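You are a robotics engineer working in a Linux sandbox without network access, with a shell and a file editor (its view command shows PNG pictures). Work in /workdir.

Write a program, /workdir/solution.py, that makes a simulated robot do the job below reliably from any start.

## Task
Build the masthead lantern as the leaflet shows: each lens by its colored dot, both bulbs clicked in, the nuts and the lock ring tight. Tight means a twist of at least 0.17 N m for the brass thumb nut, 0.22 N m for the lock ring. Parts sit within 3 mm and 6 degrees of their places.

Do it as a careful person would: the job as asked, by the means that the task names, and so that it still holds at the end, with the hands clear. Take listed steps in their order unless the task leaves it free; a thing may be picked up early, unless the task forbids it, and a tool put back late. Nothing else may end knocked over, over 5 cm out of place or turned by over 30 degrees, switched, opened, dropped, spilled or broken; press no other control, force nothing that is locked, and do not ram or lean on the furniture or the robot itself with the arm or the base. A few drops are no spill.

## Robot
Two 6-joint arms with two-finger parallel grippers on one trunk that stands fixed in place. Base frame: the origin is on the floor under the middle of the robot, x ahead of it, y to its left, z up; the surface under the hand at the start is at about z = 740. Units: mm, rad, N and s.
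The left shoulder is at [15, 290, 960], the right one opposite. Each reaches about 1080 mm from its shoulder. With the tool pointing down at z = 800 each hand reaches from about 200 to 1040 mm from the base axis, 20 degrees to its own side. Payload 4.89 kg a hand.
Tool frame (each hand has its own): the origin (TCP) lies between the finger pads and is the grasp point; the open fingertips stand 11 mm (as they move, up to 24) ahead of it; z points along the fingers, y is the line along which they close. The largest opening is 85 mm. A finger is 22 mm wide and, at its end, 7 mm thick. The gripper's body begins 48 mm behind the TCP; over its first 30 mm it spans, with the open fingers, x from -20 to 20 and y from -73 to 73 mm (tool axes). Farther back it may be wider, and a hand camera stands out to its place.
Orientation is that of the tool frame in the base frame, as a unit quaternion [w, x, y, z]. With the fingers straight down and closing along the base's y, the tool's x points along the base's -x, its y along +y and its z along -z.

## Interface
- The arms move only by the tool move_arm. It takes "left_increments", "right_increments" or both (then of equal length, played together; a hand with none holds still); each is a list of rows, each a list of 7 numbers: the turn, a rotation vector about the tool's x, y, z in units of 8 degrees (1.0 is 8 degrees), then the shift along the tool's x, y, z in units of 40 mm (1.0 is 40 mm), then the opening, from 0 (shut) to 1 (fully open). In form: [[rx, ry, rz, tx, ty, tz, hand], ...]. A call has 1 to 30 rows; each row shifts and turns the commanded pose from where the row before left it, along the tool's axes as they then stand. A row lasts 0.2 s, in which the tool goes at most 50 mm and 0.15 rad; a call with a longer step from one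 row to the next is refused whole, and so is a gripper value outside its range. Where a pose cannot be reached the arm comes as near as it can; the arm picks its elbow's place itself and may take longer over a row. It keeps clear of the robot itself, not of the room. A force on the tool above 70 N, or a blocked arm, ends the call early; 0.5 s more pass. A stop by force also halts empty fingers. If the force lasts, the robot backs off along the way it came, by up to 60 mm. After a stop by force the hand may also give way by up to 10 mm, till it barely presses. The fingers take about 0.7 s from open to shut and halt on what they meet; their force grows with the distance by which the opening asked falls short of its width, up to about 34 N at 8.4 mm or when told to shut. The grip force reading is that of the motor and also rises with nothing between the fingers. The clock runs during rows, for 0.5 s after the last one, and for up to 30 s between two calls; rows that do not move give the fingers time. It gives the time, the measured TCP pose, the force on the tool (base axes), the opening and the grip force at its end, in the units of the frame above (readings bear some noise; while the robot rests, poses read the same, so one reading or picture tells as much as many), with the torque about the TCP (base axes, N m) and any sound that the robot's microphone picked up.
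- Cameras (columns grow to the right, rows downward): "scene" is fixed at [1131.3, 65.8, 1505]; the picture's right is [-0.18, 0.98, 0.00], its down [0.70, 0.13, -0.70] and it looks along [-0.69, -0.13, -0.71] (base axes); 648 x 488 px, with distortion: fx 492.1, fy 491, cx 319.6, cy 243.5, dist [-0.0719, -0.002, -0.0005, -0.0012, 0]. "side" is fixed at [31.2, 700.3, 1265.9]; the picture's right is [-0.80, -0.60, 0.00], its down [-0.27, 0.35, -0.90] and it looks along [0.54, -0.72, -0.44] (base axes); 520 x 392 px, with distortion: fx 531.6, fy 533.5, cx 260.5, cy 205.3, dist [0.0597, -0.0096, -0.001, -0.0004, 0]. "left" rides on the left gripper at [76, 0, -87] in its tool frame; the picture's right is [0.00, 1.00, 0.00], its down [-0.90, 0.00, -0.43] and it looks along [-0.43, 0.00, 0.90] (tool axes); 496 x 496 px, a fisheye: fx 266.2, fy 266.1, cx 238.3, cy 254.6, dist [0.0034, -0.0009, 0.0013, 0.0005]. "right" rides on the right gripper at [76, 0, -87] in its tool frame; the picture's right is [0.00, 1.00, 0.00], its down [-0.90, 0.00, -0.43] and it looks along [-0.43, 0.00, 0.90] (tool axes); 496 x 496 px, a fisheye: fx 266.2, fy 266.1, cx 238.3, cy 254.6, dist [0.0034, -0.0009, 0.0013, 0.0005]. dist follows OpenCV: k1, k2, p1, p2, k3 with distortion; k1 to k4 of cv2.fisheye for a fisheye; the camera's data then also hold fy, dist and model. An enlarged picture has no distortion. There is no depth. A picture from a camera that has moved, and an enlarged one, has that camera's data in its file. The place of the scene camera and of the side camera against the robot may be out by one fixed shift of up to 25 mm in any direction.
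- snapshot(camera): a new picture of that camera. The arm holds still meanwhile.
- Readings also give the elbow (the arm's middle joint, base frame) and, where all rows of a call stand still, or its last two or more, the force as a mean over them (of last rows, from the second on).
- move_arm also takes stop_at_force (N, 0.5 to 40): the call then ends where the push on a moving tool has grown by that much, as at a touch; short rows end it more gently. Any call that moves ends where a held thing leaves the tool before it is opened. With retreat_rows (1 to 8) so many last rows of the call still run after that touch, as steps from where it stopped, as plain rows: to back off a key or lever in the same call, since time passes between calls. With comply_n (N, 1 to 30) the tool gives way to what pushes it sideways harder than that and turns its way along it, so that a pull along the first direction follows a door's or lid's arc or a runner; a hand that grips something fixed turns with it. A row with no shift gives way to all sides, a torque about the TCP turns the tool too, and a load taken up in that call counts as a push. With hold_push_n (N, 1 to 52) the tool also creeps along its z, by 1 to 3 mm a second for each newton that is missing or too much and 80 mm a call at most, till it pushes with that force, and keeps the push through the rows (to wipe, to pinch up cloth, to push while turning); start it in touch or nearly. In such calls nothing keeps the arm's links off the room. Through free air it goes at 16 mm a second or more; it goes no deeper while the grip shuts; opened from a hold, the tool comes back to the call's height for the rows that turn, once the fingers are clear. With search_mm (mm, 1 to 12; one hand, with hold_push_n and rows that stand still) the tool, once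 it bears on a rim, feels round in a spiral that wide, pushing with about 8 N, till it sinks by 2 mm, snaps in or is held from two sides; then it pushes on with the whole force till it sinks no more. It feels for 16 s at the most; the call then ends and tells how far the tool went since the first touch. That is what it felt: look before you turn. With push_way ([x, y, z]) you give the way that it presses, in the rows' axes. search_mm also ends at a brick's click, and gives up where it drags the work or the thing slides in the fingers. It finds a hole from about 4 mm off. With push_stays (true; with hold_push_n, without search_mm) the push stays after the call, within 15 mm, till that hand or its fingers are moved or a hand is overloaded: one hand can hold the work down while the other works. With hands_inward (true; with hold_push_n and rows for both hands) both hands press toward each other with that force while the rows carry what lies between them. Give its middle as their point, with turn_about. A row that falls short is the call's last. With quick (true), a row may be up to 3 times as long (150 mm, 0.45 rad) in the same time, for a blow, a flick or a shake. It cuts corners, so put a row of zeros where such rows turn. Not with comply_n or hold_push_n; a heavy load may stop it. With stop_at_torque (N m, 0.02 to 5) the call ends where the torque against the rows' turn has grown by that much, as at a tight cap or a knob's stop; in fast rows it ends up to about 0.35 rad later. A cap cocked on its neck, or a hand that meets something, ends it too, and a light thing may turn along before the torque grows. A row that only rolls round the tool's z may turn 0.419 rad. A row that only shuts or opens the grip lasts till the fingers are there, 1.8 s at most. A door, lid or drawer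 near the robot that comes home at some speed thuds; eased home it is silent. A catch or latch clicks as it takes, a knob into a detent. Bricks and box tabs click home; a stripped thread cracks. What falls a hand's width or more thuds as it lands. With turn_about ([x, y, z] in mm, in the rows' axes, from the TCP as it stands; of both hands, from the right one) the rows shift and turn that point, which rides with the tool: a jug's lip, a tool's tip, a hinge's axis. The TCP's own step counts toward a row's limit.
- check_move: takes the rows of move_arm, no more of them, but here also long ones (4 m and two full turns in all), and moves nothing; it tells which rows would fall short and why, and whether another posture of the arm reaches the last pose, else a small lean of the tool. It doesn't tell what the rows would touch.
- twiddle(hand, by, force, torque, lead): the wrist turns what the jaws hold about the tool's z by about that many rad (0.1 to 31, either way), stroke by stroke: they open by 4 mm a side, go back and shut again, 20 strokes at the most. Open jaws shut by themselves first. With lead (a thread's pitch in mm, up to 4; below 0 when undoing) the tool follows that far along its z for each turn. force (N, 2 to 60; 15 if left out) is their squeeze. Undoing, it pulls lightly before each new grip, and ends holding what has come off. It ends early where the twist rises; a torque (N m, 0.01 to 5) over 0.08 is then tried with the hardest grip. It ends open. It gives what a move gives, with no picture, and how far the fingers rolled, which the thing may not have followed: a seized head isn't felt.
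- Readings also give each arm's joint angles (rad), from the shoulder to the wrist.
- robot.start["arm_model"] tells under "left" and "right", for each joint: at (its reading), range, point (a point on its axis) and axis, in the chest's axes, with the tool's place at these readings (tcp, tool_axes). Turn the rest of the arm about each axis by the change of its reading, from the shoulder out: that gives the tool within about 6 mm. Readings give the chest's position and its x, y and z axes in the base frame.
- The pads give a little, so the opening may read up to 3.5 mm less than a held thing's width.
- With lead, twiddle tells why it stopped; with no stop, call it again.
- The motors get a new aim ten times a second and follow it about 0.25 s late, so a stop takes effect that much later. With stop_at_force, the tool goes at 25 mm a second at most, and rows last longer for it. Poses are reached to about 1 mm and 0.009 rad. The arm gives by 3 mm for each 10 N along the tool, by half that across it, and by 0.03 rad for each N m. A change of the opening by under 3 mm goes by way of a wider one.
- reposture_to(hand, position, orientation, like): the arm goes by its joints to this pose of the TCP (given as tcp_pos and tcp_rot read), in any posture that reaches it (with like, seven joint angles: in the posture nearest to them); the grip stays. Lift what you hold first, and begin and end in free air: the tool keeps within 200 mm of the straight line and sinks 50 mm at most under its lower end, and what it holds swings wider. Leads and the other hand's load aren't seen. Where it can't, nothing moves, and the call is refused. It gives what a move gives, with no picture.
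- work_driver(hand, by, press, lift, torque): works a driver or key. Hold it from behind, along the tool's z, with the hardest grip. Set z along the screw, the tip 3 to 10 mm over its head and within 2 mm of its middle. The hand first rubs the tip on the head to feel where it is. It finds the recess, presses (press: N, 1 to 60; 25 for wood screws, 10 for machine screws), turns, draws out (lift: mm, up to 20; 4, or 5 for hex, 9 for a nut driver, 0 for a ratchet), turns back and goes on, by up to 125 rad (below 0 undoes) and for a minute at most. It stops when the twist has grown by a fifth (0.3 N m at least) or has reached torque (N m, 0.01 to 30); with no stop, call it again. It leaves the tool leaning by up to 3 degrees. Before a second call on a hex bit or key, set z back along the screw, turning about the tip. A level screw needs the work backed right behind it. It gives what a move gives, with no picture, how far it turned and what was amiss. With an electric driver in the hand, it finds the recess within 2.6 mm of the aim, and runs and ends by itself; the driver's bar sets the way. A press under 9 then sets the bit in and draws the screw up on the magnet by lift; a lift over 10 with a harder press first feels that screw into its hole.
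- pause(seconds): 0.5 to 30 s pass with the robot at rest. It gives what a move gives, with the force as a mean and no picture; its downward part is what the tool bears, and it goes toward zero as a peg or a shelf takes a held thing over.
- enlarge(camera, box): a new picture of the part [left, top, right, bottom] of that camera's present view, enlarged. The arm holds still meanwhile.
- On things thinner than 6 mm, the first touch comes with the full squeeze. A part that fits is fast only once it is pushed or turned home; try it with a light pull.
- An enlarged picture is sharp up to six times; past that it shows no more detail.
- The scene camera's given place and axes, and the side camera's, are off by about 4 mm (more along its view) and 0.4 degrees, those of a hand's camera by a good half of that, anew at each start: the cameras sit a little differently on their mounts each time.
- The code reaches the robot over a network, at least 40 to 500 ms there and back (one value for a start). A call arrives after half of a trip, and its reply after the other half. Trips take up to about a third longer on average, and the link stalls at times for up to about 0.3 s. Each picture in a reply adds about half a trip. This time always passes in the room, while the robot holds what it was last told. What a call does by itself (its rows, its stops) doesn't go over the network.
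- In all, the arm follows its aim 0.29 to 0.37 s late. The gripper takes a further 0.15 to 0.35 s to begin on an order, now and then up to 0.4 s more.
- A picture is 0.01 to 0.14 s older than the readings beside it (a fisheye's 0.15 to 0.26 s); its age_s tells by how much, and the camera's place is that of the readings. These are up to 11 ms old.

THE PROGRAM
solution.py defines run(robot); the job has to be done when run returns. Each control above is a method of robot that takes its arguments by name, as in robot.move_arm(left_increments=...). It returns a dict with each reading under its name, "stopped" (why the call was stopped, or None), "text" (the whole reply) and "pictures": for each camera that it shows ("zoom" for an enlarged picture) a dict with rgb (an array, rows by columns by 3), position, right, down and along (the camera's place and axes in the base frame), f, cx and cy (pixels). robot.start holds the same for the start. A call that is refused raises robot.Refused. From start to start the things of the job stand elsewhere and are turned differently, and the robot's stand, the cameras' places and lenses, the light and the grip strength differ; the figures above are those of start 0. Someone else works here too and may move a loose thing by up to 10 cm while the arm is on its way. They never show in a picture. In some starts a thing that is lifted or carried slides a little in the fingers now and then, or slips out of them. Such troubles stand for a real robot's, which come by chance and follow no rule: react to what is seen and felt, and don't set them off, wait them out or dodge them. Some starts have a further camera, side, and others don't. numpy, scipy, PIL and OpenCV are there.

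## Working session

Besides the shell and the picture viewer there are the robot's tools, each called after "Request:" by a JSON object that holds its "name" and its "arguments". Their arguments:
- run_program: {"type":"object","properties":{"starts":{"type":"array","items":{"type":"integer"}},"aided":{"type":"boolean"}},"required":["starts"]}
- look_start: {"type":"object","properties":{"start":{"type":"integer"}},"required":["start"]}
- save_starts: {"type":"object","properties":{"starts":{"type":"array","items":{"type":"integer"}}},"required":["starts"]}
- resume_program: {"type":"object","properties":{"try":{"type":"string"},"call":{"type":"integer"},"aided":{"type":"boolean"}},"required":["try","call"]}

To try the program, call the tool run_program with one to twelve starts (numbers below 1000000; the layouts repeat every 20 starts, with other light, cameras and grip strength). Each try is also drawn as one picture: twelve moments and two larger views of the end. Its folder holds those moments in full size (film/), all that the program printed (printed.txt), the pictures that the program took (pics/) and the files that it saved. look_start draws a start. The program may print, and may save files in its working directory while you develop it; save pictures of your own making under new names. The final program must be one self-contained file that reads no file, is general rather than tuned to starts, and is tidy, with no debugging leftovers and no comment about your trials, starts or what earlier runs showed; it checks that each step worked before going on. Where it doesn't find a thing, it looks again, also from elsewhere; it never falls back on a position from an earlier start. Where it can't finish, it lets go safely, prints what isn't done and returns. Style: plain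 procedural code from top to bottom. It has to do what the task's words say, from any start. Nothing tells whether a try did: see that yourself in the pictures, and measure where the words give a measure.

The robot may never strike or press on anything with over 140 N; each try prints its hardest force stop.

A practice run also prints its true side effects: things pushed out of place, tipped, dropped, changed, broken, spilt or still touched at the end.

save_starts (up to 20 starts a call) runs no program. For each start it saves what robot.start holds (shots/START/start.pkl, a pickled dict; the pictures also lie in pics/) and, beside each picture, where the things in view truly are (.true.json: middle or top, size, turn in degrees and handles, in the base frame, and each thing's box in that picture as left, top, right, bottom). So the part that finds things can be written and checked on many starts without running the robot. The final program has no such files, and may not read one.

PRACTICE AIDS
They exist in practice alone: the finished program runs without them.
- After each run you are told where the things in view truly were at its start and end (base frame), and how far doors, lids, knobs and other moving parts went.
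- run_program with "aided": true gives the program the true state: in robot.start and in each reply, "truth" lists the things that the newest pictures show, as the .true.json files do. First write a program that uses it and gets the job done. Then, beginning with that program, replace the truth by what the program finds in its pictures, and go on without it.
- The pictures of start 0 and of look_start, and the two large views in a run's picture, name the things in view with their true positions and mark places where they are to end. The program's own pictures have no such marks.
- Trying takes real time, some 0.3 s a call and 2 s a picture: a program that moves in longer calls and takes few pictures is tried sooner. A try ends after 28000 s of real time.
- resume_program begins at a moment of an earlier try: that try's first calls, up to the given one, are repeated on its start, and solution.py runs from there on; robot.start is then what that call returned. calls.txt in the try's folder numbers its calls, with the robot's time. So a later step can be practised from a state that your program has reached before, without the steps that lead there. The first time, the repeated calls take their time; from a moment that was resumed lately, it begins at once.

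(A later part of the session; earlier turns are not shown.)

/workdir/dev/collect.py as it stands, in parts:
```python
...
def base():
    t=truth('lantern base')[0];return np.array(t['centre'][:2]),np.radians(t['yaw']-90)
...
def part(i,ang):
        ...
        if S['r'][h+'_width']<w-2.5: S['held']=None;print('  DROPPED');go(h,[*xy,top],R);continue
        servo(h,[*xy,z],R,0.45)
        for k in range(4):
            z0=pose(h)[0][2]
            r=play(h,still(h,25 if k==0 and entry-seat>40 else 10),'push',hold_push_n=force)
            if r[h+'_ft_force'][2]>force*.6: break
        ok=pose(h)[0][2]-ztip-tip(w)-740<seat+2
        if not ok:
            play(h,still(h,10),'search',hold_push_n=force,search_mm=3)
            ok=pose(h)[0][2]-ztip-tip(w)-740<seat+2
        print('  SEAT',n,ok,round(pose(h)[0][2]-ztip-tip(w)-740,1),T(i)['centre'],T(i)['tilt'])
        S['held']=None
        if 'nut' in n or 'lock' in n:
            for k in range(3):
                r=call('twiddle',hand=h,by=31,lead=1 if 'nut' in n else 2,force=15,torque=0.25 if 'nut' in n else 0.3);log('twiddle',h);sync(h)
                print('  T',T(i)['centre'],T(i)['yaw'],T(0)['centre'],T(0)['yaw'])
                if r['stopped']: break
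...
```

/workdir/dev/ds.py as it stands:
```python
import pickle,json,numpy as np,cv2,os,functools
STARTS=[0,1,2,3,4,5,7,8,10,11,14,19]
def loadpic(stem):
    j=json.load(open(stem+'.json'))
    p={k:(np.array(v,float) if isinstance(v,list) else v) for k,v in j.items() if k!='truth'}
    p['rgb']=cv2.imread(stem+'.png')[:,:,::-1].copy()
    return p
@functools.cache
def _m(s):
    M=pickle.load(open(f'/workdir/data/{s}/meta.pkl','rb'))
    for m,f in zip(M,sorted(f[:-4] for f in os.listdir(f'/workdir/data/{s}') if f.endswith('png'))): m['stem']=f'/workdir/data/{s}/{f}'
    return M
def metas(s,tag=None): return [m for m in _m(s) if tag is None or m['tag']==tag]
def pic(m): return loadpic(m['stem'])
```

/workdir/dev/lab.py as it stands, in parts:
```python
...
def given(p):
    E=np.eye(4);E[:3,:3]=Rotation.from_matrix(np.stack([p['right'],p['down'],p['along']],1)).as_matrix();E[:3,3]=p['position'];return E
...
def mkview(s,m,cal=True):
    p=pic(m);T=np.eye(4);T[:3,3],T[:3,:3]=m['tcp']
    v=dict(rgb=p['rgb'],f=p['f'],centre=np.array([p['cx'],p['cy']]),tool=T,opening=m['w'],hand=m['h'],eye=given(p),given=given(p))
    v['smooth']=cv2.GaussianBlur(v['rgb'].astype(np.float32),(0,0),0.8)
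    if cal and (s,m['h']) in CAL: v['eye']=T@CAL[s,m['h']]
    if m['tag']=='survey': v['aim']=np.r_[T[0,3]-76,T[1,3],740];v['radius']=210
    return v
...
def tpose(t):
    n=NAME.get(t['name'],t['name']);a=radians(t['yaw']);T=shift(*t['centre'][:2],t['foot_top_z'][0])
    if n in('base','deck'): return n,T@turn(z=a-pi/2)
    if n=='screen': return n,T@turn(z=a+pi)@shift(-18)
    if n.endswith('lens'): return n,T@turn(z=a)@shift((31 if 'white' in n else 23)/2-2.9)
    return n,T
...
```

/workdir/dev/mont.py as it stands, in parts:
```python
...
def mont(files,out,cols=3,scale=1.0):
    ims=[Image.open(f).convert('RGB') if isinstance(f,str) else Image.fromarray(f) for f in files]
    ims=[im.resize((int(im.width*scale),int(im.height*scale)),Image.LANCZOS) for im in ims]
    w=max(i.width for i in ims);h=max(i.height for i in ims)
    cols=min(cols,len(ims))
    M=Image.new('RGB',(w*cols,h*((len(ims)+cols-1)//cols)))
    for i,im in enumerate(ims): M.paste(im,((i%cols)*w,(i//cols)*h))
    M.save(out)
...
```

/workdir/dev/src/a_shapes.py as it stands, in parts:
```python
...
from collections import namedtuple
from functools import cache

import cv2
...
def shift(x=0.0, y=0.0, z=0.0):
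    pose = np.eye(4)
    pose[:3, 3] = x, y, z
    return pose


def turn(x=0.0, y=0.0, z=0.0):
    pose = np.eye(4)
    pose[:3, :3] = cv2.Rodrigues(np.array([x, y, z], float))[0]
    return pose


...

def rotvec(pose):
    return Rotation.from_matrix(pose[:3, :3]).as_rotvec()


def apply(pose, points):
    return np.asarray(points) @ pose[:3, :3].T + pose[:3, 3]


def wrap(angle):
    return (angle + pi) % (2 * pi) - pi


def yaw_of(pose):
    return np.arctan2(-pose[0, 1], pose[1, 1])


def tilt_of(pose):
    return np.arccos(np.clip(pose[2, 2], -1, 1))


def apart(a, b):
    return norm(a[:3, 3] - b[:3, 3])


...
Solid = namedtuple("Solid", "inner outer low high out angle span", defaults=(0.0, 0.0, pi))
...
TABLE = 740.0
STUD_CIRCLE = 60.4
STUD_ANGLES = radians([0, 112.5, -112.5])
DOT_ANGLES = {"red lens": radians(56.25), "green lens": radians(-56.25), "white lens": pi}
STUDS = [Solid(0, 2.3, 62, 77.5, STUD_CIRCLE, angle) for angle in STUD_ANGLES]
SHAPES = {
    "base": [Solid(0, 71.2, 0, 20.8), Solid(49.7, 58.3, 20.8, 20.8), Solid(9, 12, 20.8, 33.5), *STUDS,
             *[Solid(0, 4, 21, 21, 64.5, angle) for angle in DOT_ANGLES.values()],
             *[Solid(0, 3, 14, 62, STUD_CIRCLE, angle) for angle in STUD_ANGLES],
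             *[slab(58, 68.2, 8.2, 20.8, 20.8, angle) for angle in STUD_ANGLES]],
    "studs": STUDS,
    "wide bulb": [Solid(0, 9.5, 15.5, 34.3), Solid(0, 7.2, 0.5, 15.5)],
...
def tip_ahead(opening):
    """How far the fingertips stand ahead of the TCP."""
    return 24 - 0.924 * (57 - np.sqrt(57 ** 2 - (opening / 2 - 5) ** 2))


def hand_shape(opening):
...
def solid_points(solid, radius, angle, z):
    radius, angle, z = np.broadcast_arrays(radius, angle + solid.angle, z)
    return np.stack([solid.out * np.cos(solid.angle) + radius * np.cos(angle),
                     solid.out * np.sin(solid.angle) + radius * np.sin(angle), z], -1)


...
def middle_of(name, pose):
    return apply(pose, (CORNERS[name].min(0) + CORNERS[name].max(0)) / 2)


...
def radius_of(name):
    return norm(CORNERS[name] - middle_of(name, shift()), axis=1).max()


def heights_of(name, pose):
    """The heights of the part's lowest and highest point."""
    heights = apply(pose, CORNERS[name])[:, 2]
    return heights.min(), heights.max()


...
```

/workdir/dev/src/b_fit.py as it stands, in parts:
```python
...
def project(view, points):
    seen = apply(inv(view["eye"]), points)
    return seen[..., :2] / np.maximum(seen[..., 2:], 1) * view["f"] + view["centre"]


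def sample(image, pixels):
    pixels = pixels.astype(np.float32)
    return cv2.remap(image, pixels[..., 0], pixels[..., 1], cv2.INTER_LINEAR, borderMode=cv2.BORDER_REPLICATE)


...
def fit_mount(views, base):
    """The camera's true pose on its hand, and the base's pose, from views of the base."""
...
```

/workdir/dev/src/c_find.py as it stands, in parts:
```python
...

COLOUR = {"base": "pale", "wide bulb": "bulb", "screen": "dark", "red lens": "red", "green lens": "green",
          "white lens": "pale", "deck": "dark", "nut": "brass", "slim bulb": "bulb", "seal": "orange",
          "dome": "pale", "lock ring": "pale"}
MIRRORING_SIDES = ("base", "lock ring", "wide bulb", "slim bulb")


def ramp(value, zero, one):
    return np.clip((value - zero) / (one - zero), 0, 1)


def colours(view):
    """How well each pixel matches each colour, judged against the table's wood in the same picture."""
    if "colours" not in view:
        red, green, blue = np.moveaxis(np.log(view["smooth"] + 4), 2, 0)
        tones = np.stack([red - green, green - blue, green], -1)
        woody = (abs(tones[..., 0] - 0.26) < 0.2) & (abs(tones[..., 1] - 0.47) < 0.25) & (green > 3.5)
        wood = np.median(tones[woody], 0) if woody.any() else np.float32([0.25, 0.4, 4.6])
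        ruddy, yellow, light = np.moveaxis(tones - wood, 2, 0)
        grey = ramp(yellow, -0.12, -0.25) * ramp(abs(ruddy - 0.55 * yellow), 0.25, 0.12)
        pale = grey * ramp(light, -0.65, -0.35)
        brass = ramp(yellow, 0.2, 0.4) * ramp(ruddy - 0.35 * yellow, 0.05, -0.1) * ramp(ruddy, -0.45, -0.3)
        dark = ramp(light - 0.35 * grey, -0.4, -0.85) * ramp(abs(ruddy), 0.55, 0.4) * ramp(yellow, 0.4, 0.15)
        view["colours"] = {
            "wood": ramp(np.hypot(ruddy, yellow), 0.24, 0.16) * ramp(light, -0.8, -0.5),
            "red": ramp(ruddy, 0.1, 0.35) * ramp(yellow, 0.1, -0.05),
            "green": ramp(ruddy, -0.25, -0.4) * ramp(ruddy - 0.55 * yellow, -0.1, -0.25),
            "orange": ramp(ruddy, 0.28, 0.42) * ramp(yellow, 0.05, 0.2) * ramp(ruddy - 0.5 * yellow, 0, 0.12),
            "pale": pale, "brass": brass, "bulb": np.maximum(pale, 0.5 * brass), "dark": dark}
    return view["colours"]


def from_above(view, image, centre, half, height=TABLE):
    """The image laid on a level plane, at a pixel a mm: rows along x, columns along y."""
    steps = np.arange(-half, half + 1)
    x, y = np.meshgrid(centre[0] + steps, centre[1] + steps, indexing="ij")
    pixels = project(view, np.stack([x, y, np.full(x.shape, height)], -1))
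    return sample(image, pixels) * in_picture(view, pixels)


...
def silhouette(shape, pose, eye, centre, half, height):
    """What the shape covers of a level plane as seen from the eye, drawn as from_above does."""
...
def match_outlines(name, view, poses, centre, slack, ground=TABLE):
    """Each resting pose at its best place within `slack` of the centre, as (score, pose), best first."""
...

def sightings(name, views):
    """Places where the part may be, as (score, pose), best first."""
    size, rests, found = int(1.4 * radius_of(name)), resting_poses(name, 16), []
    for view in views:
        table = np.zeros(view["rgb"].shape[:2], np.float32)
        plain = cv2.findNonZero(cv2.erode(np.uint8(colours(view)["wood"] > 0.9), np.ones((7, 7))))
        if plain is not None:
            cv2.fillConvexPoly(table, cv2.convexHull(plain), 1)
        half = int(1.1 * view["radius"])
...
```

View /workdir/tmp/a.png

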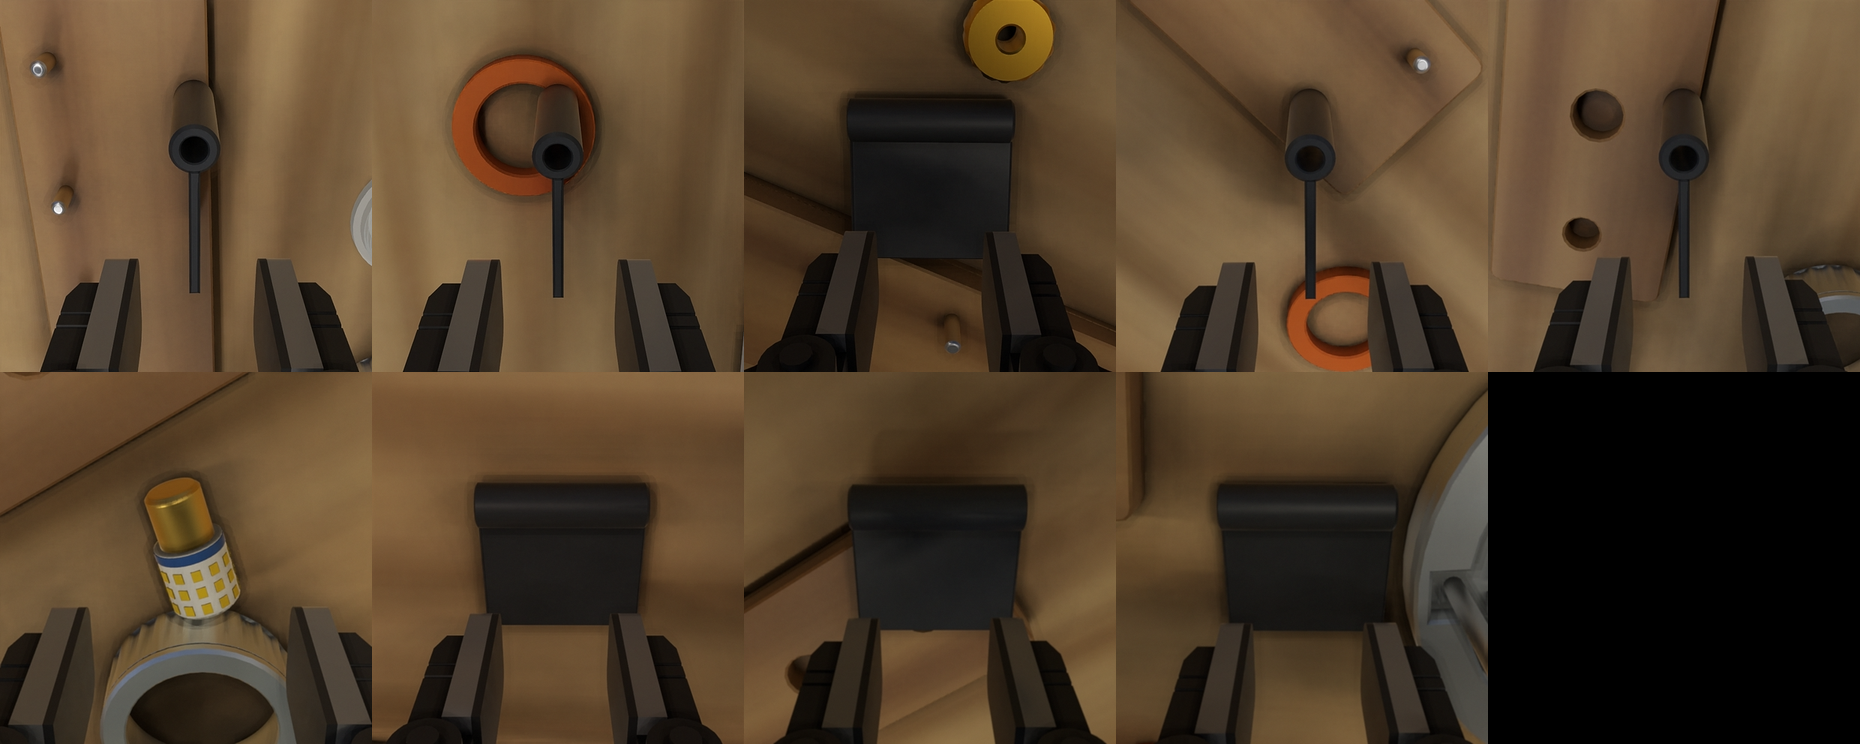

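```bash
cd /workdir && cat > dev/src/d_move.py <<'E'
# ---------------------------------------------------------------- moving and looking

DOWN = np.diag([-1.0, 1, -1, 1])
SIDE = {"left": 1, "right": -1}
OTHER = {"left": "right", "right": "left"}
CLEAR = TABLE + 185  # at this height an empty hand passes over the finished lantern
TOUCH = 6  # N

job = SimpleNamespace()  # what is known of the robot and the work; run() sets it up


class Setback(Exception):
    """A step did not work out and may be tried again."""


def ask(control, **arguments):
    job.reply = getattr(job.robot, control)(**arguments)
    job.clicked = job.clicked or "snap" in job.reply["text"]
    return job.reply


def tool(hand):
    pose = shift(*job.reply[f"{hand}_tcp_pos"])
    pose[:3, :3] = Rotation.from_quat(np.roll(job.reply[f"{hand}_tcp_rot"], -1)).as_matrix()
    return pose


def opening(hand):
    return job.reply[f"{hand}_width"]


def strain(hand, x, y):
    """0 in the middle of the ring that the hand reaches pointing down, 1 at the ring's edges."""
    return abs(np.hypot(x - 60, y - 420 * SIDE[hand]) - 600) / 310


def middle_yaw(hand, pose):
    """The tool's yaw at this place with the last joint in the middle of its range."""
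    x, y = pose[0, 3] - 60, pose[1, 3] - 420 * SIDE[hand]
    return np.arctan2(y, x) + SIDE[hand] * np.arcsin(133 / max(np.hypot(x, y), 133))


def wrist_angle(hand, pose):
    return wrap(yaw_of(pose) - middle_yaw(hand, pose))


def steps_along(hand, way, step):
    """Poses a row apart along the way, turning so that the wrist stays within its range."""
    poses = way[:1]
    for start, goal in zip(way, way[1:]):
        first, last = (middle_yaw(hand, pose) + wrist_angle(hand, pose) for pose in (start, goal))
        lean = rotvec(inv(start) @ turn(z=first - last) @ goal)
        count = int(max(apart(start, goal) / step, (abs(last - first) + norm(lean)) / 0.145)) + 1
        for share in np.arange(1, count + 1) / count:
            pose = turn(z=share * (last - first)) @ start @ turn(*share * lean)
            pose[:3, 3] = (1 - share) * start[:3, 3] + share * goal[:3, 3]
            poses.append(pose)
    return poses


def play(hand, changes, **options):
    """Plays changes of the tool's pose as rows; gives why they were stopped, or None."""
    rows = [np.r_[rotvec(change) / radians(8), change[:3, 3] / 40, job.opening[hand] / 85].tolist()
            for change in changes]
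    for first in range(0, len(rows), 30):
        stopped = ask("move_arm", **{f"{hand}_increments": rows[first:first + 30]}, **options)["stopped"]
        if hand in job.holds and opening(hand) < job.holds[hand].width / 2:
            raise Setback(f"the {job.holds.pop(hand).name} slipped out of the fingers")
        if stopped:
            return stopped
    return None


def move(hand, way, step=40, **options):
    poses = steps_along(hand, [tool(hand), *way], step)
    return play(hand, [inv(a) @ b for a, b in zip(poses, poses[1:])] + [shift()], **options)


def lifted(hand, pose):
    """The pose, raised if need be so that the hand and its load pass over the parts and the lantern."""
    height = CLEAR
    if hand in job.holds:
        hold = job.holds[hand]
        gap = norm(pose[:2, 3] - job.lantern[:2, 3]) - 72 - radius_of(hold.name)
        foot = TABLE + 74 + (lantern_height() - 60) * ramp(gap, 70, 15)
        height = foot + pose[2, 3] - heights_of(hold.name, pose @ hold.pose)[0]
    return shift(z=max(0, height - pose[2, 3])) @ pose


def travel(hand, goal):
    """Goes up, across and down. Long ways sideways keep near the robot, away from the leaflet."""
    way = [tool(hand), goal]
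    near, far = sorted(way, key=lambda pose: pose[0, 3])
    back = far[0, 3] - max(near[0, 3], 600)
    if back > 30 and abs(far[1, 3] - near[1, 3]) > 200 and min(near[2, 3], far[2, 3]) < 1000:
        way.insert(1, shift(-back) @ far)
    way = [lifted(hand, pose) for pose in steps_along(hand, [lifted(hand, pose) for pose in way], 36)]
    if stopped := move(hand, [*way, goal], 45):
        raise Setback(f"the {hand} arm was stopped: {stopped}")


def servo(hand, goal, point=(0, 0, 0), tolerance=0.4):
    """Corrects the hand until a point that rides with the tool is where the goal puts it."""
    for attempt in range(12):
        now = tool(hand)
        error = apply(goal, point) - apply(now, point)
        is_askew = attempt < 3 and norm(rotvec(inv(now) @ goal)) > 0.008
        if norm(error * [1, 1, 0.6]) < tolerance + 0.04 * attempt and not is_askew:
            return
        share = 1 if norm(error) > 1.5 else 0.75
        if move(hand, [goal if is_askew else shift(*share * error) @ now], 3, stop_at_force=TOUCH):
            break
    raise Setback(f"the {hand} hand did not get to its place")


def approach(hand, goal, point=(0, 0, 0), tolerance=0.4):
    """Goes straight to the goal, slowly and ready to stop at a touch."""
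    if move(hand, [goal @ shift(z=-3)], 5, stop_at_force=TOUCH):
        raise Setback(f"something is in the way of the {hand} hand")
    servo(hand, goal, point, tolerance)


def press(hand, force, distance, **options):
    """Lets the hand sink straight down, by about that distance at most, until it bears with the force."""
    lowest = tool(hand)[2, 3] - distance
    for _ in range(4):
        before = tool(hand)
        rows = int(np.clip((before[2, 3] - lowest) / 3 + 5, 7, 30))
        stopped = play(hand, [shift()] * rows, hold_push_n=force, push_way=(-before[2, :3]).tolist(), **options)
        if stopped or before[2, 3] - tool(hand)[2, 3] < 0.5 or tool(hand)[2, 3] < lowest - 6:
            return


def set_opening(hand, millimetres):
    job.opening[hand] = millimetres
    play(hand, [shift()] * 2)


def park(hand):
    if hand in job.at_work:
        travel(hand, shift(420, 50 + 550 * SIDE[hand], 1000) @ DOWN)
        job.at_work.remove(hand)


def use(hand):
    park(OTHER[hand])
    job.at_work.add(hand)


def look(hand, aim, radius):
    """An enlarged view from the hand's camera of all within the radius about the aim."""
    lens = job.robot.start["pictures"][hand]
    x, y, z = apply(inv(tool(hand) @ job.mount[hand]), aim)
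    aside = max(np.hypot(x, y), 1e-6)
    middle = np.array([x, y]) * lens["f"] * np.arctan2(aside, z) / aside + [lens["cx"], lens["cy"]]
    size = min(lens["rgb"].shape[:2])
    half = min(lens["f"] * np.arctan2(radius, norm([x, y, z])), size / 2)
    middle = np.clip(middle, half, size - half)
    zoom = ask("enlarge", camera=hand, box=np.r_[middle - half, middle + half].astype(int).tolist())["pictures"]["zoom"]
    return {"rgb": zoom["rgb"], "smooth": cv2.GaussianBlur(np.float32(zoom["rgb"]), (0, 0), 0.8),
            "eye": tool(hand) @ job.mount[hand], "f": zoom["f"], "centre": np.array([zoom["cx"], zoom["cy"]]),
            "tool": tool(hand), "opening": opening(hand), "aim": np.array(aim), "radius": radius}


def look_down(hand, spot, radius, height=CLEAR):
    """A view from straight above a spot on the table."""
    use(hand)
    travel(hand, shift(spot[0] + NOMINAL_MOUNT[0, 3], spot[1], height) @ DOWN)
    return look(hand, [*spot[:2], TABLE], radius)


def survey(ahead, aside, radius):
    """Views of the whole table, each hand going out and back over its own half."""
    views = []
    for hand in sorted(SIDE, key=lambda hand: hand not in job.at_work):
        for row, y in enumerate(aside):
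            for x in ahead[::-1] if row % 2 else ahead:
                views.append(look_down(hand, (x, 110 + SIDE[hand] * y), radius, 1070))
    return views


E
cat > dev/src/e_task.py <<'E'
# ---------------------------------------------------------------- the lantern and its parts

# Held from above, a part is `width` wide and has the fingertips `tip` over its foot. Its foot
# meets the lantern at the height `entry`, and `force` (N) pushes it down to `seat`.
Part = namedtuple("Part", "width tip entry seat force")
PARTS = {"wide bulb": Part(18.5, 18, 33.5, 21, 8),
         "screen": Part(2.8, 26, 77.5, 14, 5),
         **{lens: Part(6, 26, 62, 14, 5) for lens in DOT_ANGLES},
         "deck": Part(48, 9, 77.5, 62.3, 6),
         "nut": Part(23.3, 3, 77.5, 74, 4),
         "slim bulb": Part(15.8, 21, 107.3, 92.5, 12),
         "seal": Part(47.2, 1.5, 107.3, 91.7, 7),
         "dome": Part(41.2, 18, 107.3, 99.8, 6),
         "lock ring": Part(57, 5, 139, 90.8, 5)}

# A threaded part's pitch, the height of its foot when tight, and the twist (N m) that it is given.
Thread = namedtuple("Thread", "pitch tight torque")
THREADS = {"nut": Thread(1, 67.5, 0.25), "lock ring": Thread(2, 84.5, 0.3)}

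# The leaflet's steps: each part and its place on the base.
AT_STUDS = [turn(z=angle) @ shift(STUD_CIRCLE) @ turn(z=pi) for angle in STUD_ANGLES]
STEPS = [("wide bulb", shift()),
         *[("screen", place) for place in AT_STUDS],
         *[(lens, turn(z=angle) @ shift(54)) for lens, angle in DOT_ANGLES.items()],
         ("deck", shift()),
         *[("nut", place) for place in AT_STUDS],
         *[(name, shift()) for name in ("slim bulb", "seal", "dome", "lock ring")]]


def is_wall(name):
    return name == "screen" or name in DOT_ANGLES


def seat_of(name, place):
    return job.lantern @ place @ shift(z=THREADS[name].tight if name in THREADS else PARTS[name].seat)


def built():
    return [("base", job.lantern)] + [(name, seat_of(name, place)) for name, place in STEPS[:job.done]]


def lantern_height():
    return max(heights_of(name, pose)[1] for name, pose in built()) - TABLE


def in_the_way(name):
    """What may hide the edges of a part of the lantern: the parts built in and those held."""
    parts = built() + [(hold.name, tool(hand) @ hold.pose) for hand, hold in job.holds.items()]
    return [(SHAPES[other], pose) for other, pose in parts if other != name]


def landmark():
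    """The part by which the lantern is seen from above, and its pose."""
    return [part for part in built() if part[0] in MARKS][-1]


def track_lantern(views, extra=()):
    """Follows a small shift of the lantern; tells whether it was seen."""
    name, guess = landmark()
    pose, shown = fit(name, guess, views, [0, 0, 0.05, 3, 3, 0], 5, [*in_the_way(name), *extra])
    if shown > 0.4:
        job.lantern = pose @ inv(guess) @ job.lantern
    return shown > 0.4


def find_lantern(hand, spot):
    """Looks for the lantern about a spot; tells whether it was found."""
    name, before = landmark()
    ground = before[2, 3]
    for radius, slack in ((190, 115), (110, 20)):
        view = look_down(hand, spot, radius, CLEAR + 80)
        pose = match_outlines(name, view, [shift()], spot[:2], slack, ground)[0][1]
        spot = pose[:2, 3]
    job.lantern = turned_by_marks(name, pose, view) @ inv(before) @ job.lantern
    return track_lantern([view])


def calibrate(hand):
    """Measures how the camera sits on the hand, by looking at the base from several sides."""
    use(hand)
    views = []
    for yaw, lean, aside, height in ((-120, 0, 0, 220), (0, 0, -100, 230), (0, -25, 0, 230), (0, 0, 0, 310),
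                                     (0, 25, 0, 280), (0, 0, 100, 230), (120, 0, 0, 220)):
        middle = apply(job.lantern, [0, 0, 25])
        pose = shift(*middle) @ turn(z=radians(yaw)) @ DOWN @ turn(y=radians(lean))
        move(hand, [lifted(hand, pose @ shift(0.27 * height - 76, aside, 87 - height))] * 2)
        views.append(look(hand, middle, 88))
    result = fit_mount(views, job.lantern)
    if result:
        job.mount[hand], job.lantern = result
    return bool(result)


def get_bearings():
    """Surveys the table, finds the base and calibrates both cameras on it."""
    job.views = survey(*SURVEYS[0])
    for _, pose in sightings("base", job.views)[:2]:
        hand = choose_hand(pose[:2, 3])
        if find_lantern(hand, pose[:2, 3]) and calibrate(hand) and calibrate(OTHER[hand]):
            return
    raise Setback("the base was not found")


# ---------------------------------------------------------------- finding a loose part

# Where the camera goes (ahead, aside) and the radius that it takes in: a quick and a close survey.
SURVEYS = [((390, 680), (140, 420), 210), ((320, 540, 760), (100, 310, 520), 150)]


def choose_hand(*spots):
    """The hand that best reaches all the spots; if neither does, the one that best reaches the first."""
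    strains = {hand: max(strain(hand, *spot[:2]) for spot in spots) for hand in SIDE}
    if min(strains.values()) > 1 and len(spots) > 1:
        return choose_hand(spots[0])
    return min(SIDE, key=lambda hand: max(strains[hand], 0.7) + 0.02 * (hand not in job.at_work))


def loose_sightings(name, views):
    """Sightings away from the lantern, best first; a place counts less for each try that failed there."""
    found = []
    for score, pose in sightings(name, views):
        spot = middle_of(name, pose)[:2]
        if norm(spot - job.lantern[:2, 3]) > 72:
            found.append((score * 0.8 ** sum(norm(spot - other) < 12 for other in job.tried_spots), pose))
    return sorted(found, key=lambda sighting: -sighting[0])


def likely_spots(name):
    """Where to look for the part: where it was seen so far, then where fresh surveys show it."""
    yield from job.tried_spots[-1:]
    for plan in [None, *SURVEYS]:
        if plan:
            job.views, job.leads = survey(*plan), {}
        if name not in job.leads:
            job.leads[name] = [middle_of(name, pose)[:2] for _, pose in loose_sightings(name, job.views)[:5]]
        while job.leads[name]:
            yield job.leads[name].pop(0)


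def find(name, target):
    """Gives the hand to fetch the part with, the part's pose and a view of it from straight above."""
    for spot in likely_spots(name):
        for _ in range(3):
            hand = choose_hand(spot, target)
            view = look_down(hand, spot, 100 + radius_of(name))
            poses = [pose for score, pose in loose_sightings(name, [view]) if score > 0.25]
            if not poses:
                break
            spots = [middle_of(name, pose)[:2] for pose in poses]
            for pose, seen_at in zip(poses, spots):
                if norm(seen_at - spot) < 30:
                    job.tried_spots.append(seen_at)
                    return hand, turned_by_marks(name, pose, view) if name in MARKS else pose, view
            spot = spots[0]
    job.tried_spots.clear()
    raise Setback(f"no {name} was found")


def measure(name, pose, above, close):
    """The part's exact pose from the view from above and a close, slanting one."""
    is_standing = tilt_of(pose) < 0.5
    ray = above["eye"][:3, 3] - middle_of(name, pose)
    doubt = [0, 0, 0.1, 2, 2, 4] if is_standing else [0.2, 0.2, 0.2, 3, 3, 4]
    pose, _ = max((fit(name, shift(*ray * rise / ray[2]) @ pose, [above, close], doubt, 4) for rise in (0, 7, 14)),
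                  key=lambda result: result[1])
    foot = heights_of(name, pose)[0] - TABLE
    pose, shown = fit(name, shift(z=-foot * (foot < 3)) @ pose, [close], [0, 0, 0.03, 1, 1, 0], 1.5)
    if shown < 0.4:
        raise Setback(f"the {name} is not where it was seen")
    return pose


def free_spot(hand):
    """A roomy spot of bare table that both hands reach."""
    def roomiest(view):
        half = int(view["radius"])
        bare = np.uint8(from_above(view, colours(view)["bare"], view["aim"], half) > 0.5)
        room = cv2.distanceTransform(np.pad(bare, 1), cv2.DIST_L2, 5)[1:-1, 1:-1]
        x, y = np.mgrid[-half:half + 1, -half:half + 1] + view["aim"][:2, None, None]
        merit = np.minimum(room, 100) - 100 * ramp(np.maximum(strain("left", x, y), strain("right", x, y)), 0.7, 1.1)
        return merit.max(), x.flat[merit.argmax()], y.flat[merit.argmax()]

    _, *spot = max(roomiest(view) for view in job.views)
    _, *spot = roomiest(look_down(hand, spot, 200, 1050))
    return np.array(spot)


# ---------------------------------------------------------------- gripping

# A grip is the tool's pose in the part's frame and the part's width there. For a lying part,
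# `taking` is the pose with which the other hand takes it over from the part's top.
Grip = namedtuple("Grip", "pose width cost taking", defaults=(0.0, None))
Hold = namedtuple("Hold", "name pose width rest")  # pose: in the tool's frame; rest: where to put it down
PLAY = 11  # by how much the fingers open beyond a part's width


def from_top(name, place, tip, lean=0.0):
    return place @ shift(z=tip) @ DOWN @ turn(y=lean) @ shift(z=-tip_ahead(PARTS[name].width))


def standing_grips(name):
    if name == "screen":
        places = [(shift(21), 0), (shift(30), 0.1), (shift(21) @ turn(z=pi), 0.15)]
    elif name in DOT_ANGLES:
        places = [(shift(-54) @ turn(z=along) @ shift(54) @ turn(z=side), abs(along) / 4)
                  for along in (0, 0.35, -0.35) for side in (pi / 2, -pi / 2)]
    else:
        places = [(turn(z=yaw), 0) for yaw in radians(np.arange(0, 360, 15))]
    return [Grip(from_top(name, place, PARTS[name].tip), PARTS[name].width, cost) for place, cost in places]


def lying_grips(name, pose):
    """Grips from above, square to the part's axis, that leave its top free for the other hand."""
    down = -pose[2, :3] * [1, 1, 0] / norm(pose[2, :2])
    if name == "screen":
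        ways = [((3, 0, 24), (-1, 0, 0), 47.5, 0, from_top(name, shift(29), 33, 0.4)),
                ((18, 0, 16), (0, 0, -1), 48.5, 0.1, from_top(name, shift(21), 33))]
    elif name in DOT_ANGLES:
        ways = [((-4, 20 * side, 23.8), (0, side, 0), 47.5, 0,
                 from_top(name, shift(-54) @ turn(z=-0.25 * side) @ shift(54) @ turn(z=-side * pi / 2), 32, 0.4))
                for side in (1, -1)]
    else:
        height, width, tip = {"wide bulb": (0.5, 14.5, 20), "slim bulb": (3, 10.5, 22), "nut": (-4.5, 23.3, 9.5),
                              "dome": (9, 47.5, 23), "lock ring": (-1, 57, 13)}[name]
        ways = [((0, 0, height), (0, 0, -1), width, 0, from_top(name, turn(z=np.arctan2(-down[1], -down[0])), tip))]
    grips = []
    for flip in [shift(), shift(z=47.8) @ turn(x=pi)] if is_wall(name) else [shift()]:
        for point, camera_side, width, cost, taking in ways:
            point = apply(flip, point)
            depth = min(8, apply(pose, point)[2] - heights_of(name, pose)[0] - 0.7)
            grip = shift(*point) @ aligning([down, flip[:3, :3] @ camera_side], [[0, 0, 1], [1, 0, 0]])
            grips.append(Grip(grip @ shift(z=depth - tip_ahead(width)), width, cost, flip @ taking))
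    return grips


def meeting_pose(giver, giving, taking):
    """The part's pose for the hand-over: beside the lantern, each hand leaning in from its own side."""
    a, b = giving[:3, 2], taking[:3, 2]
    spot = shift(480, job.lantern[1, 3] - np.copysign(200, job.lantern[1, 3]), CLEAR - 20)
    return spot @ aligning([[0, 0, -1], [0, SIDE[giver], 0]], [a + b, b - a])


def choose_grip(hand, name, pose, view, seat):
    """The number of the grip with the most room for the fingers and an easy turn of the wrist."""
    half, centre, ground = 130, middle_of(name, pose)[:2], heights_of(name, pose)[0]
    own = cv2.dilate(silhouette(SHAPES[name], pose, view["eye"][:3, 3], centre, half, ground), np.ones((6, 6)))
    clutter = np.float32(from_above(view, 1 - colours(view)["bare"], centre, half, ground) * (1 - own))

    def cluttered(at, xs, ys):
        x, y = np.meshgrid(np.linspace(*xs, 12), np.r_[np.linspace(*ys, 12), -np.linspace(*ys, 12)])
        spots = apply(at, np.stack([x, y, np.full(x.shape, 22)], -1))[..., :2] - centre + half
        return sample(clutter, spots[..., ::-1]).mean()

    def cost(grip):
        at, edge = pose @ grip.pose, grip.width / 2
        wrists = [wrist_angle(hand, at)]
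        if grip.taking is not None:
            meeting = meeting_pose(hand, grip.pose, grip.taking)
            wrists += [1.2 * yaw_of(meeting @ grip.pose), 1.2 * yaw_of(meeting @ grip.taking)]
        elif is_wall(name) or name == "deck":
            wrists.append(wrist_angle(hand, seat @ grip.pose))
        failures = sum(apart(at, other) < 6 and abs(at[:3, 1] @ other[:3, 1]) > 0.9 for other in job.tried_grips)
        return (grip.cost + 0.3 * failures + 0.01 * norm(wrists) + 5 * ramp(max(np.abs(wrists)), 2.8, 3.1)
                + 2 * cluttered(at, (-12, 12), (edge, edge + 15)) + 0.5 * cluttered(at, (-18, 18), (edge, edge + 24))
                + 0.2 * cluttered(at, (-20, 20), (edge + 24, 75)) + 0.1 * cluttered(at, (50, 110), (0, 30)))

    return np.argmin([cost(grip) for grip in grips_of(name, pose)])


def grips_of(name, pose):
    return standing_grips(name) if tilt_of(pose) < 0.5 else lying_grips(name, pose)


def close_on(hand, name, pose, grip, rest):
    """Goes down the tool's axis to the grip and shuts the fingers."""
    try:
        approach(hand, pose @ grip.pose, (0, 0, 20), 0.6)
        set_opening(hand, 0)
        if abs(opening(hand) - grip.width) > 1.6:
            raise Setback(f"the fingers did not close on the {name}")
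    except Setback:
        set_opening(hand, grip.width + PLAY)
        move(hand, [tool(hand) @ shift(z=-40)], 8)
        raise
    in_hand = inv(tool(hand)) @ pose
    x, _, z = apply(in_hand @ grip.pose, [0, 0, 20])
    job.holds[hand] = Hold(name, shift(x, 0, z - 20) @ inv(grip.pose), grip.width, rest)


def check_hold(hand, guesses, doubt):
    """Looks at how the part sits in the fingers; the guesses are changes to what is known of that."""
    hold, at = job.holds[hand], tool(hand)
    view = look(hand, middle_of(hold.name, at @ hold.pose), radius_of(hold.name) + 12)
    fits = [fit(hold.name, at @ guess @ hold.pose, [view], doubt, 2, about=at @ shift(z=12)) for guess in guesses]
    pose, shown = max(fits, key=lambda result: result[1] + 0.04 * (result is fits[0]))
    if shown < 0.3:
        raise Setback(f"the {hold.name} sits askew in the fingers")
    return inv(at) @ pose


def release(hand):
    set_opening(hand, job.holds.pop(hand).width + PLAY)
    move(hand, [tool(hand) @ shift(z=-35)], 7)


def put_down(hand):
    hold = job.holds[hand]
    goal = hold.rest @ inv(hold.pose)
    travel(hand, shift(z=50) @ goal)
    if not move(hand, [shift(z=10) @ goal], 5, stop_at_force=TOUCH):
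        press(hand, 2, 10)
    release(hand)
    job.tried_spots = [middle_of(hold.name, hold.rest)[:2]]


def hand_over(giver, taking, spot):
    """The other hand takes the part by its top and stands it on the spot."""
    taker, hold = OTHER[giver], job.holds[giver]
    grip = Grip(taking, PARTS[hold.name].width)
    travel(giver, meeting_pose(giver, inv(hold.pose), taking) @ inv(hold.pose))
    pose = tool(giver) @ hold.pose
    job.at_work.add(taker)
    job.opening[taker] = grip.width + PLAY
    move(taker, [pose @ taking @ shift(z=-160), *[pose @ taking @ shift(z=-50)] * 2], 30)
    views = [look(hand, middle_of(hold.name, pose), radius_of(hold.name) + 15) for hand in SIDE]
    hands = [(hand_shape(opening(hand)), tool(hand)) for hand in SIDE]
    pose, _ = fit(hold.name, pose, views, [0.01, 0.15, 0.01, 3, 0.5, 3], 5, hands, tool(giver) @ shift(z=18))
    try:
        close_on(taker, hold.name, pose, grip, shift(*spot, TABLE) @ turn(z=-yaw_of(taking)))
        release(giver)
    finally:
        empty = giver if taker in job.holds else taker
        move(empty, [tool(empty) @ shift(z=-120)])
        park(empty)
    put_down(taker)


def fetch(name, seat):
    """Gets the part, upright, into a hand that reaches its seat; gives that hand."""
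    for _ in range(4):
        hand, pose, above = find(name, seat[:2, 3])
        is_lying = tilt_of(pose) > 0.5
        spot = free_spot(hand) if is_lying or strain(hand, *seat[:2, 3]) > 1 else None
        choice = choose_grip(hand, name, pose, above, seat)
        grip = grips_of(name, pose)[choice]
        job.opening[hand] = grip.width + PLAY
        goal = pose @ grip.pose
        travel(hand, shift(z=heights_of(name, pose)[1] + 62 - goal[2, 3]) @ goal)
        pose = measure(name, pose, above, look(hand, middle_of(name, pose), radius_of(name) + 20))
        grip = grips_of(name, pose)[choice]
        job.tried_grips.append(pose @ grip.pose)
        close_on(hand, name, pose, grip, pose)
        job.tried_grips.clear()
        if not is_lying:
            check_hold(hand, [shift(x) for x in (0, -4, 4)], [0, 0, 0, 2, 0.2, 0])
        move(hand, [shift(z=15) @ tool(hand)], 5)
        if spot is None:
            return hand
        if is_lying:
            hand_over(hand, grip.taking, spot)
        else:
            job.holds[hand] = job.holds[hand]._replace(rest=shift(*spot, TABLE) @ turn(z=-yaw_of(grip.pose)))
            put_down(hand)
    raise Setback(f"the {name} does not stay upright")


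# ---------------------------------------------------------------- building


def aim_at_seat(hand, name, place):
    """The part's pose on its seat, a round one turned so that the wrist is at ease."""
    seat = job.lantern @ place @ shift(z=PARTS[name].seat)
    if is_wall(name) or name == "deck":
        return seat
    return seat @ turn(z=-yaw_of(seat @ inv(job.holds[hand].pose)))


def line_up(hand, name, place):
    """Carries the part over its seat and looks at both; gives the tool's pose with the part seated."""
    over = lifted(hand, aim_at_seat(hand, name, place) @ inv(job.holds[hand].pose))
    travel(hand, over @ shift(-90, 0, -40) if name == "deck" else over)
    view = look(hand, apply(landmark()[1], [0, 0, 20]), 90)
    if not track_lantern([view]):
        raise Setback("the lantern is not where it was")
    seat = aim_at_seat(hand, name, place)
    if name == "nut":
        stud, shown = fit("stud", job.lantern @ place, [view], [0, 0, 0, 0.7, 0.7, 0], 1.6, in_the_way("base"))
        if shown > 0.4:
            seat[:2, 3] = stud[:2, 3]
    in_hand = check_hold(hand, [shift(z=z) for z in (0, 3.5, 7)], [0, 0.03 * is_wall(name), 0, 0.2, 0.05, 2])
    job.holds[hand] = job.holds[hand]._replace(pose=in_hand)
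    return seat @ inv(in_hand)


def insert(hand, name, place):
    """Pushes the held part down on its seat; if it stops short, draws it out and lines it up anew."""
    part = PARTS[name]
    depth = part.entry + 5 - part.seat
    for attempt in range(3):
        goal = line_up(hand, name, place)
        move(hand, [lifted(hand, goal)], 15)
        job.clicked = False
        try:
            approach(hand, shift(z=depth) @ goal, job.holds[hand].pose[:3, 3])
        except Setback:
            pass
        else:
            for options in [{}] + [{"search_mm": 3}] * (attempt > 0):
                press(hand, part.force, tool(hand)[2, 3] - goal[2, 3], **options)
                if job.clicked if name.endswith("bulb") else abs(tool(hand)[2, 3] - goal[2, 3]) < 2.5:
                    return
        move(hand, [lifted(hand, tool(hand))], 5)
    raise Setback(f"the {name} does not go down on its seat")


def tighten(hand, name):
    thread, width = THREADS[name], job.holds.pop(hand).width
    for _ in range(6):
        stopped = ask("twiddle", hand=hand, by=31, lead=thread.pitch, force=15, torque=thread.torque)["stopped"]
        if stopped:
            break
    set_opening(hand, width + PLAY)
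    move(hand, [tool(hand) @ shift(z=-35)], 7)


def is_seated(hand, name, place):
    """Looks at the lantern from two sides; tells whether the part sits in its place."""
    views = []
    for aside in (-20, 130):
        middle = apply(landmark()[1], [0, 0, 30])
        travel(hand, shift(middle[0] + 20, middle[1] + aside * SIDE[hand], CLEAR + 20) @ DOWN)
        views.append(look(hand, middle, 90))
    extra = [(SHAPES[name], seat_of(name, place))]
    if not track_lantern(views, extra) and not find_lantern(hand, job.lantern[:2, 3]):
        return False
    seat = seat_of(name, place)
    pose, shown = max((fit(name, shift(z=rise) @ seat, views, [0, 0, 0.01, 1, 1, 3], 2, in_the_way(name))
                       for rise in (0, 4, 8)), key=lambda result: result[1])
    return shown > 0.3 and apart(pose, seat) < 3


def build_in(name, place):
    hand = fetch(name, seat_of(name, place))
    insert(hand, name, place)
    if name in THREADS:
        tighten(hand, name)
    else:
        release(hand)
    if not is_seated(hand, name, place):
        print("not seen seated", name)


def empty_hands():
    for hand in list(job.holds):
        with suppress(Setback):
            put_down(hand)


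def persist(step, *arguments):
    """Does a step, and after a setback frees the hands and begins it again; tells whether it worked."""
    job.tried_spots, job.tried_grips = [], []
    for _ in range(8):
        try:
            step(*arguments)
            return True
        except (Setback, job.robot.Refused) as setback:
            print(f"Setback: {setback}.")
            empty_hands()
    return False


def run(robot):
    vars(job).update(robot=robot, reply=robot.start, opening=dict.fromkeys(SIDE, 85), at_work=set(SIDE), holds={},
                     mount=dict.fromkeys(SIDE, NOMINAL_MOUNT), lantern=shift(z=TABLE), done=0, leads={}, clicked=False)
    if persist(get_bearings):
        while job.done < len(STEPS) and persist(build_in, *STEPS[job.done]):
            job.done += 1
    for hand in SIDE:
        with suppress(Setback):
            park(hand)
    missing = [name for name, _ in STEPS[job.done:]]
    print(f"Not done: {', '.join(missing)}." if missing else "The lantern is built.")
E
python3 - <<'E'
import re
p='/workdir/dev/src/a_shapes.py';s=open(p).read()
s=s.replace("from functools import cache\n","from contextlib import suppress\nfrom functools import cache\nfrom types import SimpleNamespace\n")
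s=s.replace('''def rotvec(pose):''','''def aligning(goals, directions):
    """The turn that lays the first direction on its goal and the second as near as it can."""
    frames = []
    for first, second in (goals, directions):
        axes = np.array([first, np.cross(first, second), np.cross(first, np.cross(first, second))], float)
        frames.append(axes / norm(axes, axis=1, keepdims=True))
    pose = np.eye(4)
    pose[:3, :3] = frames[0].T @ frames[1]
    return pose


def rotvec(pose):''')
s=s.replace('''STUDS = [Solid(0, 2.3, 62, 77.5, STUD_CIRCLE, angle) for angle in STUD_ANGLES]\n''','')
s=s.replace(''' Solid(9, 12, 20.8, 33.5), *STUDS,\n''',''' Solid(9, 12, 20.8, 33.5),\n             *[Solid(0, 2.3, 62, 77.5, STUD_CIRCLE, angle) for angle in STUD_ANGLES],\n''')
s=s.replace('''"studs": STUDS,''','''"stud": [Solid(0, 2.3, 62, 77.5)],''')
open(p,'w').write(s)
p='/workdir/dev/src/c_find.py';s=open(p).read()
s=s.replace('''        view["colours"] = {
            "wood": ramp(np.hypot(ruddy, yellow), 0.24, 0.16) * ramp(light, -0.8, -0.5),
''','''        wood = ramp(np.hypot(ruddy, yellow), 0.24, 0.16) * ramp(light, -0.8, -0.5)
        view["colours"] = {
            "wood": wood, "bare": wood * ramp(np.hypot(*np.gradient(light)), 0.06, 0.03),
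''')
s=s.replace('''MIRRORING_SIDES = ("base", "lock ring", "wide bulb", "slim bulb")
''','''MIRRORING_SIDES = ("base", "lock ring", "wide bulb", "slim bulb")

# The ring in which a part's coloured marks lie, and the direction of each colour.
MARKS = {"base": (Solid(46, 69, 21, 21), {"red": DOT_ANGLES["red lens"], "green": DOT_ANGLES["green lens"]}),
         "deck": (Solid(38, 52, 5, 5), {"pale": 0})}
''')
s=s.replace('''def sightings(name, views):''','''def turned_by_marks(name, pose, view):
    """The pose turned as the base's dots or the deck's triangle show."""
    ring, marks = MARKS[name]
    angles = radians(np.arange(360))
    points = solid_points(ring, np.arange(ring.inner, ring.outer)[:, None], angles, ring.high)
    pixels = project(view, apply(pose, points))
    pointer = sum((sample(colours(view)[colour], pixels) ** 3 * np.exp(1j * (angles - angle))).sum()
                  for colour, angle in marks.items())
    return pose @ turn(z=np.angle(pointer))


def sightings(name, views):''')
open(p,'w').write(s)
E
cat > tmp/u5.py <<'E'
from lab import *
for s in STARTS:
    o=[]
    for m in metas(s):
        if m['tag']=='calib' and abs(m['tcp'][0][2]-974)<20: t=m['truth'][0]
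        elif m['tag']=='pick' and 'deck' in m['truth'][m['i']]['name']: t=m['truth'][m['i']]
        elif m['tag']=='check':
            t=[t for t in m['truth'] if 'deck' in t['name']][0]
            if t['foot_top_z'][0]<790: t=m['truth'][0]
        else: continue
        n,T=tpose(t);v=mkview(s,m)
        o.append(n[0]+'%d'%np.degrees(wrap(yaw_of(turned_by_marks(n,T@turn(z=1),v))-yaw_of(T))))
    print(s,*o)
ims=[]
for s,k in((11,5),(0,5),(8,6),(4,7)):
    v=mkview(s,metas(s,'survey')[k]);ims+=[v['rgb'],np.uint8(np.dstack([colours(v)['bare']*255]*3))]
mont(ims,'tmp/a.png',4,0.8)
E
./py tmp/u5.py
```

```text
0 b0 b0 b0 b0 b0 b0 b-3 b-5 b1 d-83 d-71 d-176 d-47 d79 d-1 d0 d-106 d-75
1 b0 b0 b0 b0 b0 b0 b3 b4 b5 d54 d0 d116 d-88 d72 d23 d20 d75 d63
2 b0 b0 b0 b0 b0 b0 b-4 b6 b7 d12 d0 d-77 d-7 d48 d12 d11 d27 d70
3 b0 b0 b0 b0 b0 b0 b7 b-1 b-6 d-31 d0 d-6 d-2 d1 d-4 d-4 d-169 d-178
4 b0 b0 b0 b0 b0 b0 b5 b5 d-6 d0 d0 d-69 d96 d-7 d0 d-83 d-96
5 b0 b0 b0 b0 b0 b0 b-1 b-6 b6 d-74 d0 d71 d-74 d-1 d-28 d-19 d-82 d-103
7 b0 b0 b0 b0 b0 b0 b5 b-1 b5 d-33 d-24 d0 d-169 d0 d0 d110 d31 d152 d140
8 b0 b0 b0 b0 b0 b0 b3 b5 b8 d20 d5 d5 d-3 d-1 d108 d7 d147 d-140
10 b0 b0 b0 b0 b0 b0 b4 b-1 b7 d-84 d0 d-156 d-32 d0 d-1 d0 d-177 d167
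11 b0 b0 b0 b0 b0 b-4 b4 b-4 d20 d0 d3 d-47 d-2 d-4 d0 d-9 d-31
14 b0 b0 b0 b0 b0 b-2 b-2 b-5 d45 d0 d-142 d-79 d113 d-4 d0 d-169 d-179
19 b0 b0 b0 b0 b-4 b-1 b-2 d-4 d0 d130 d0 d25 d-18 d-16 d-31 d-44
```

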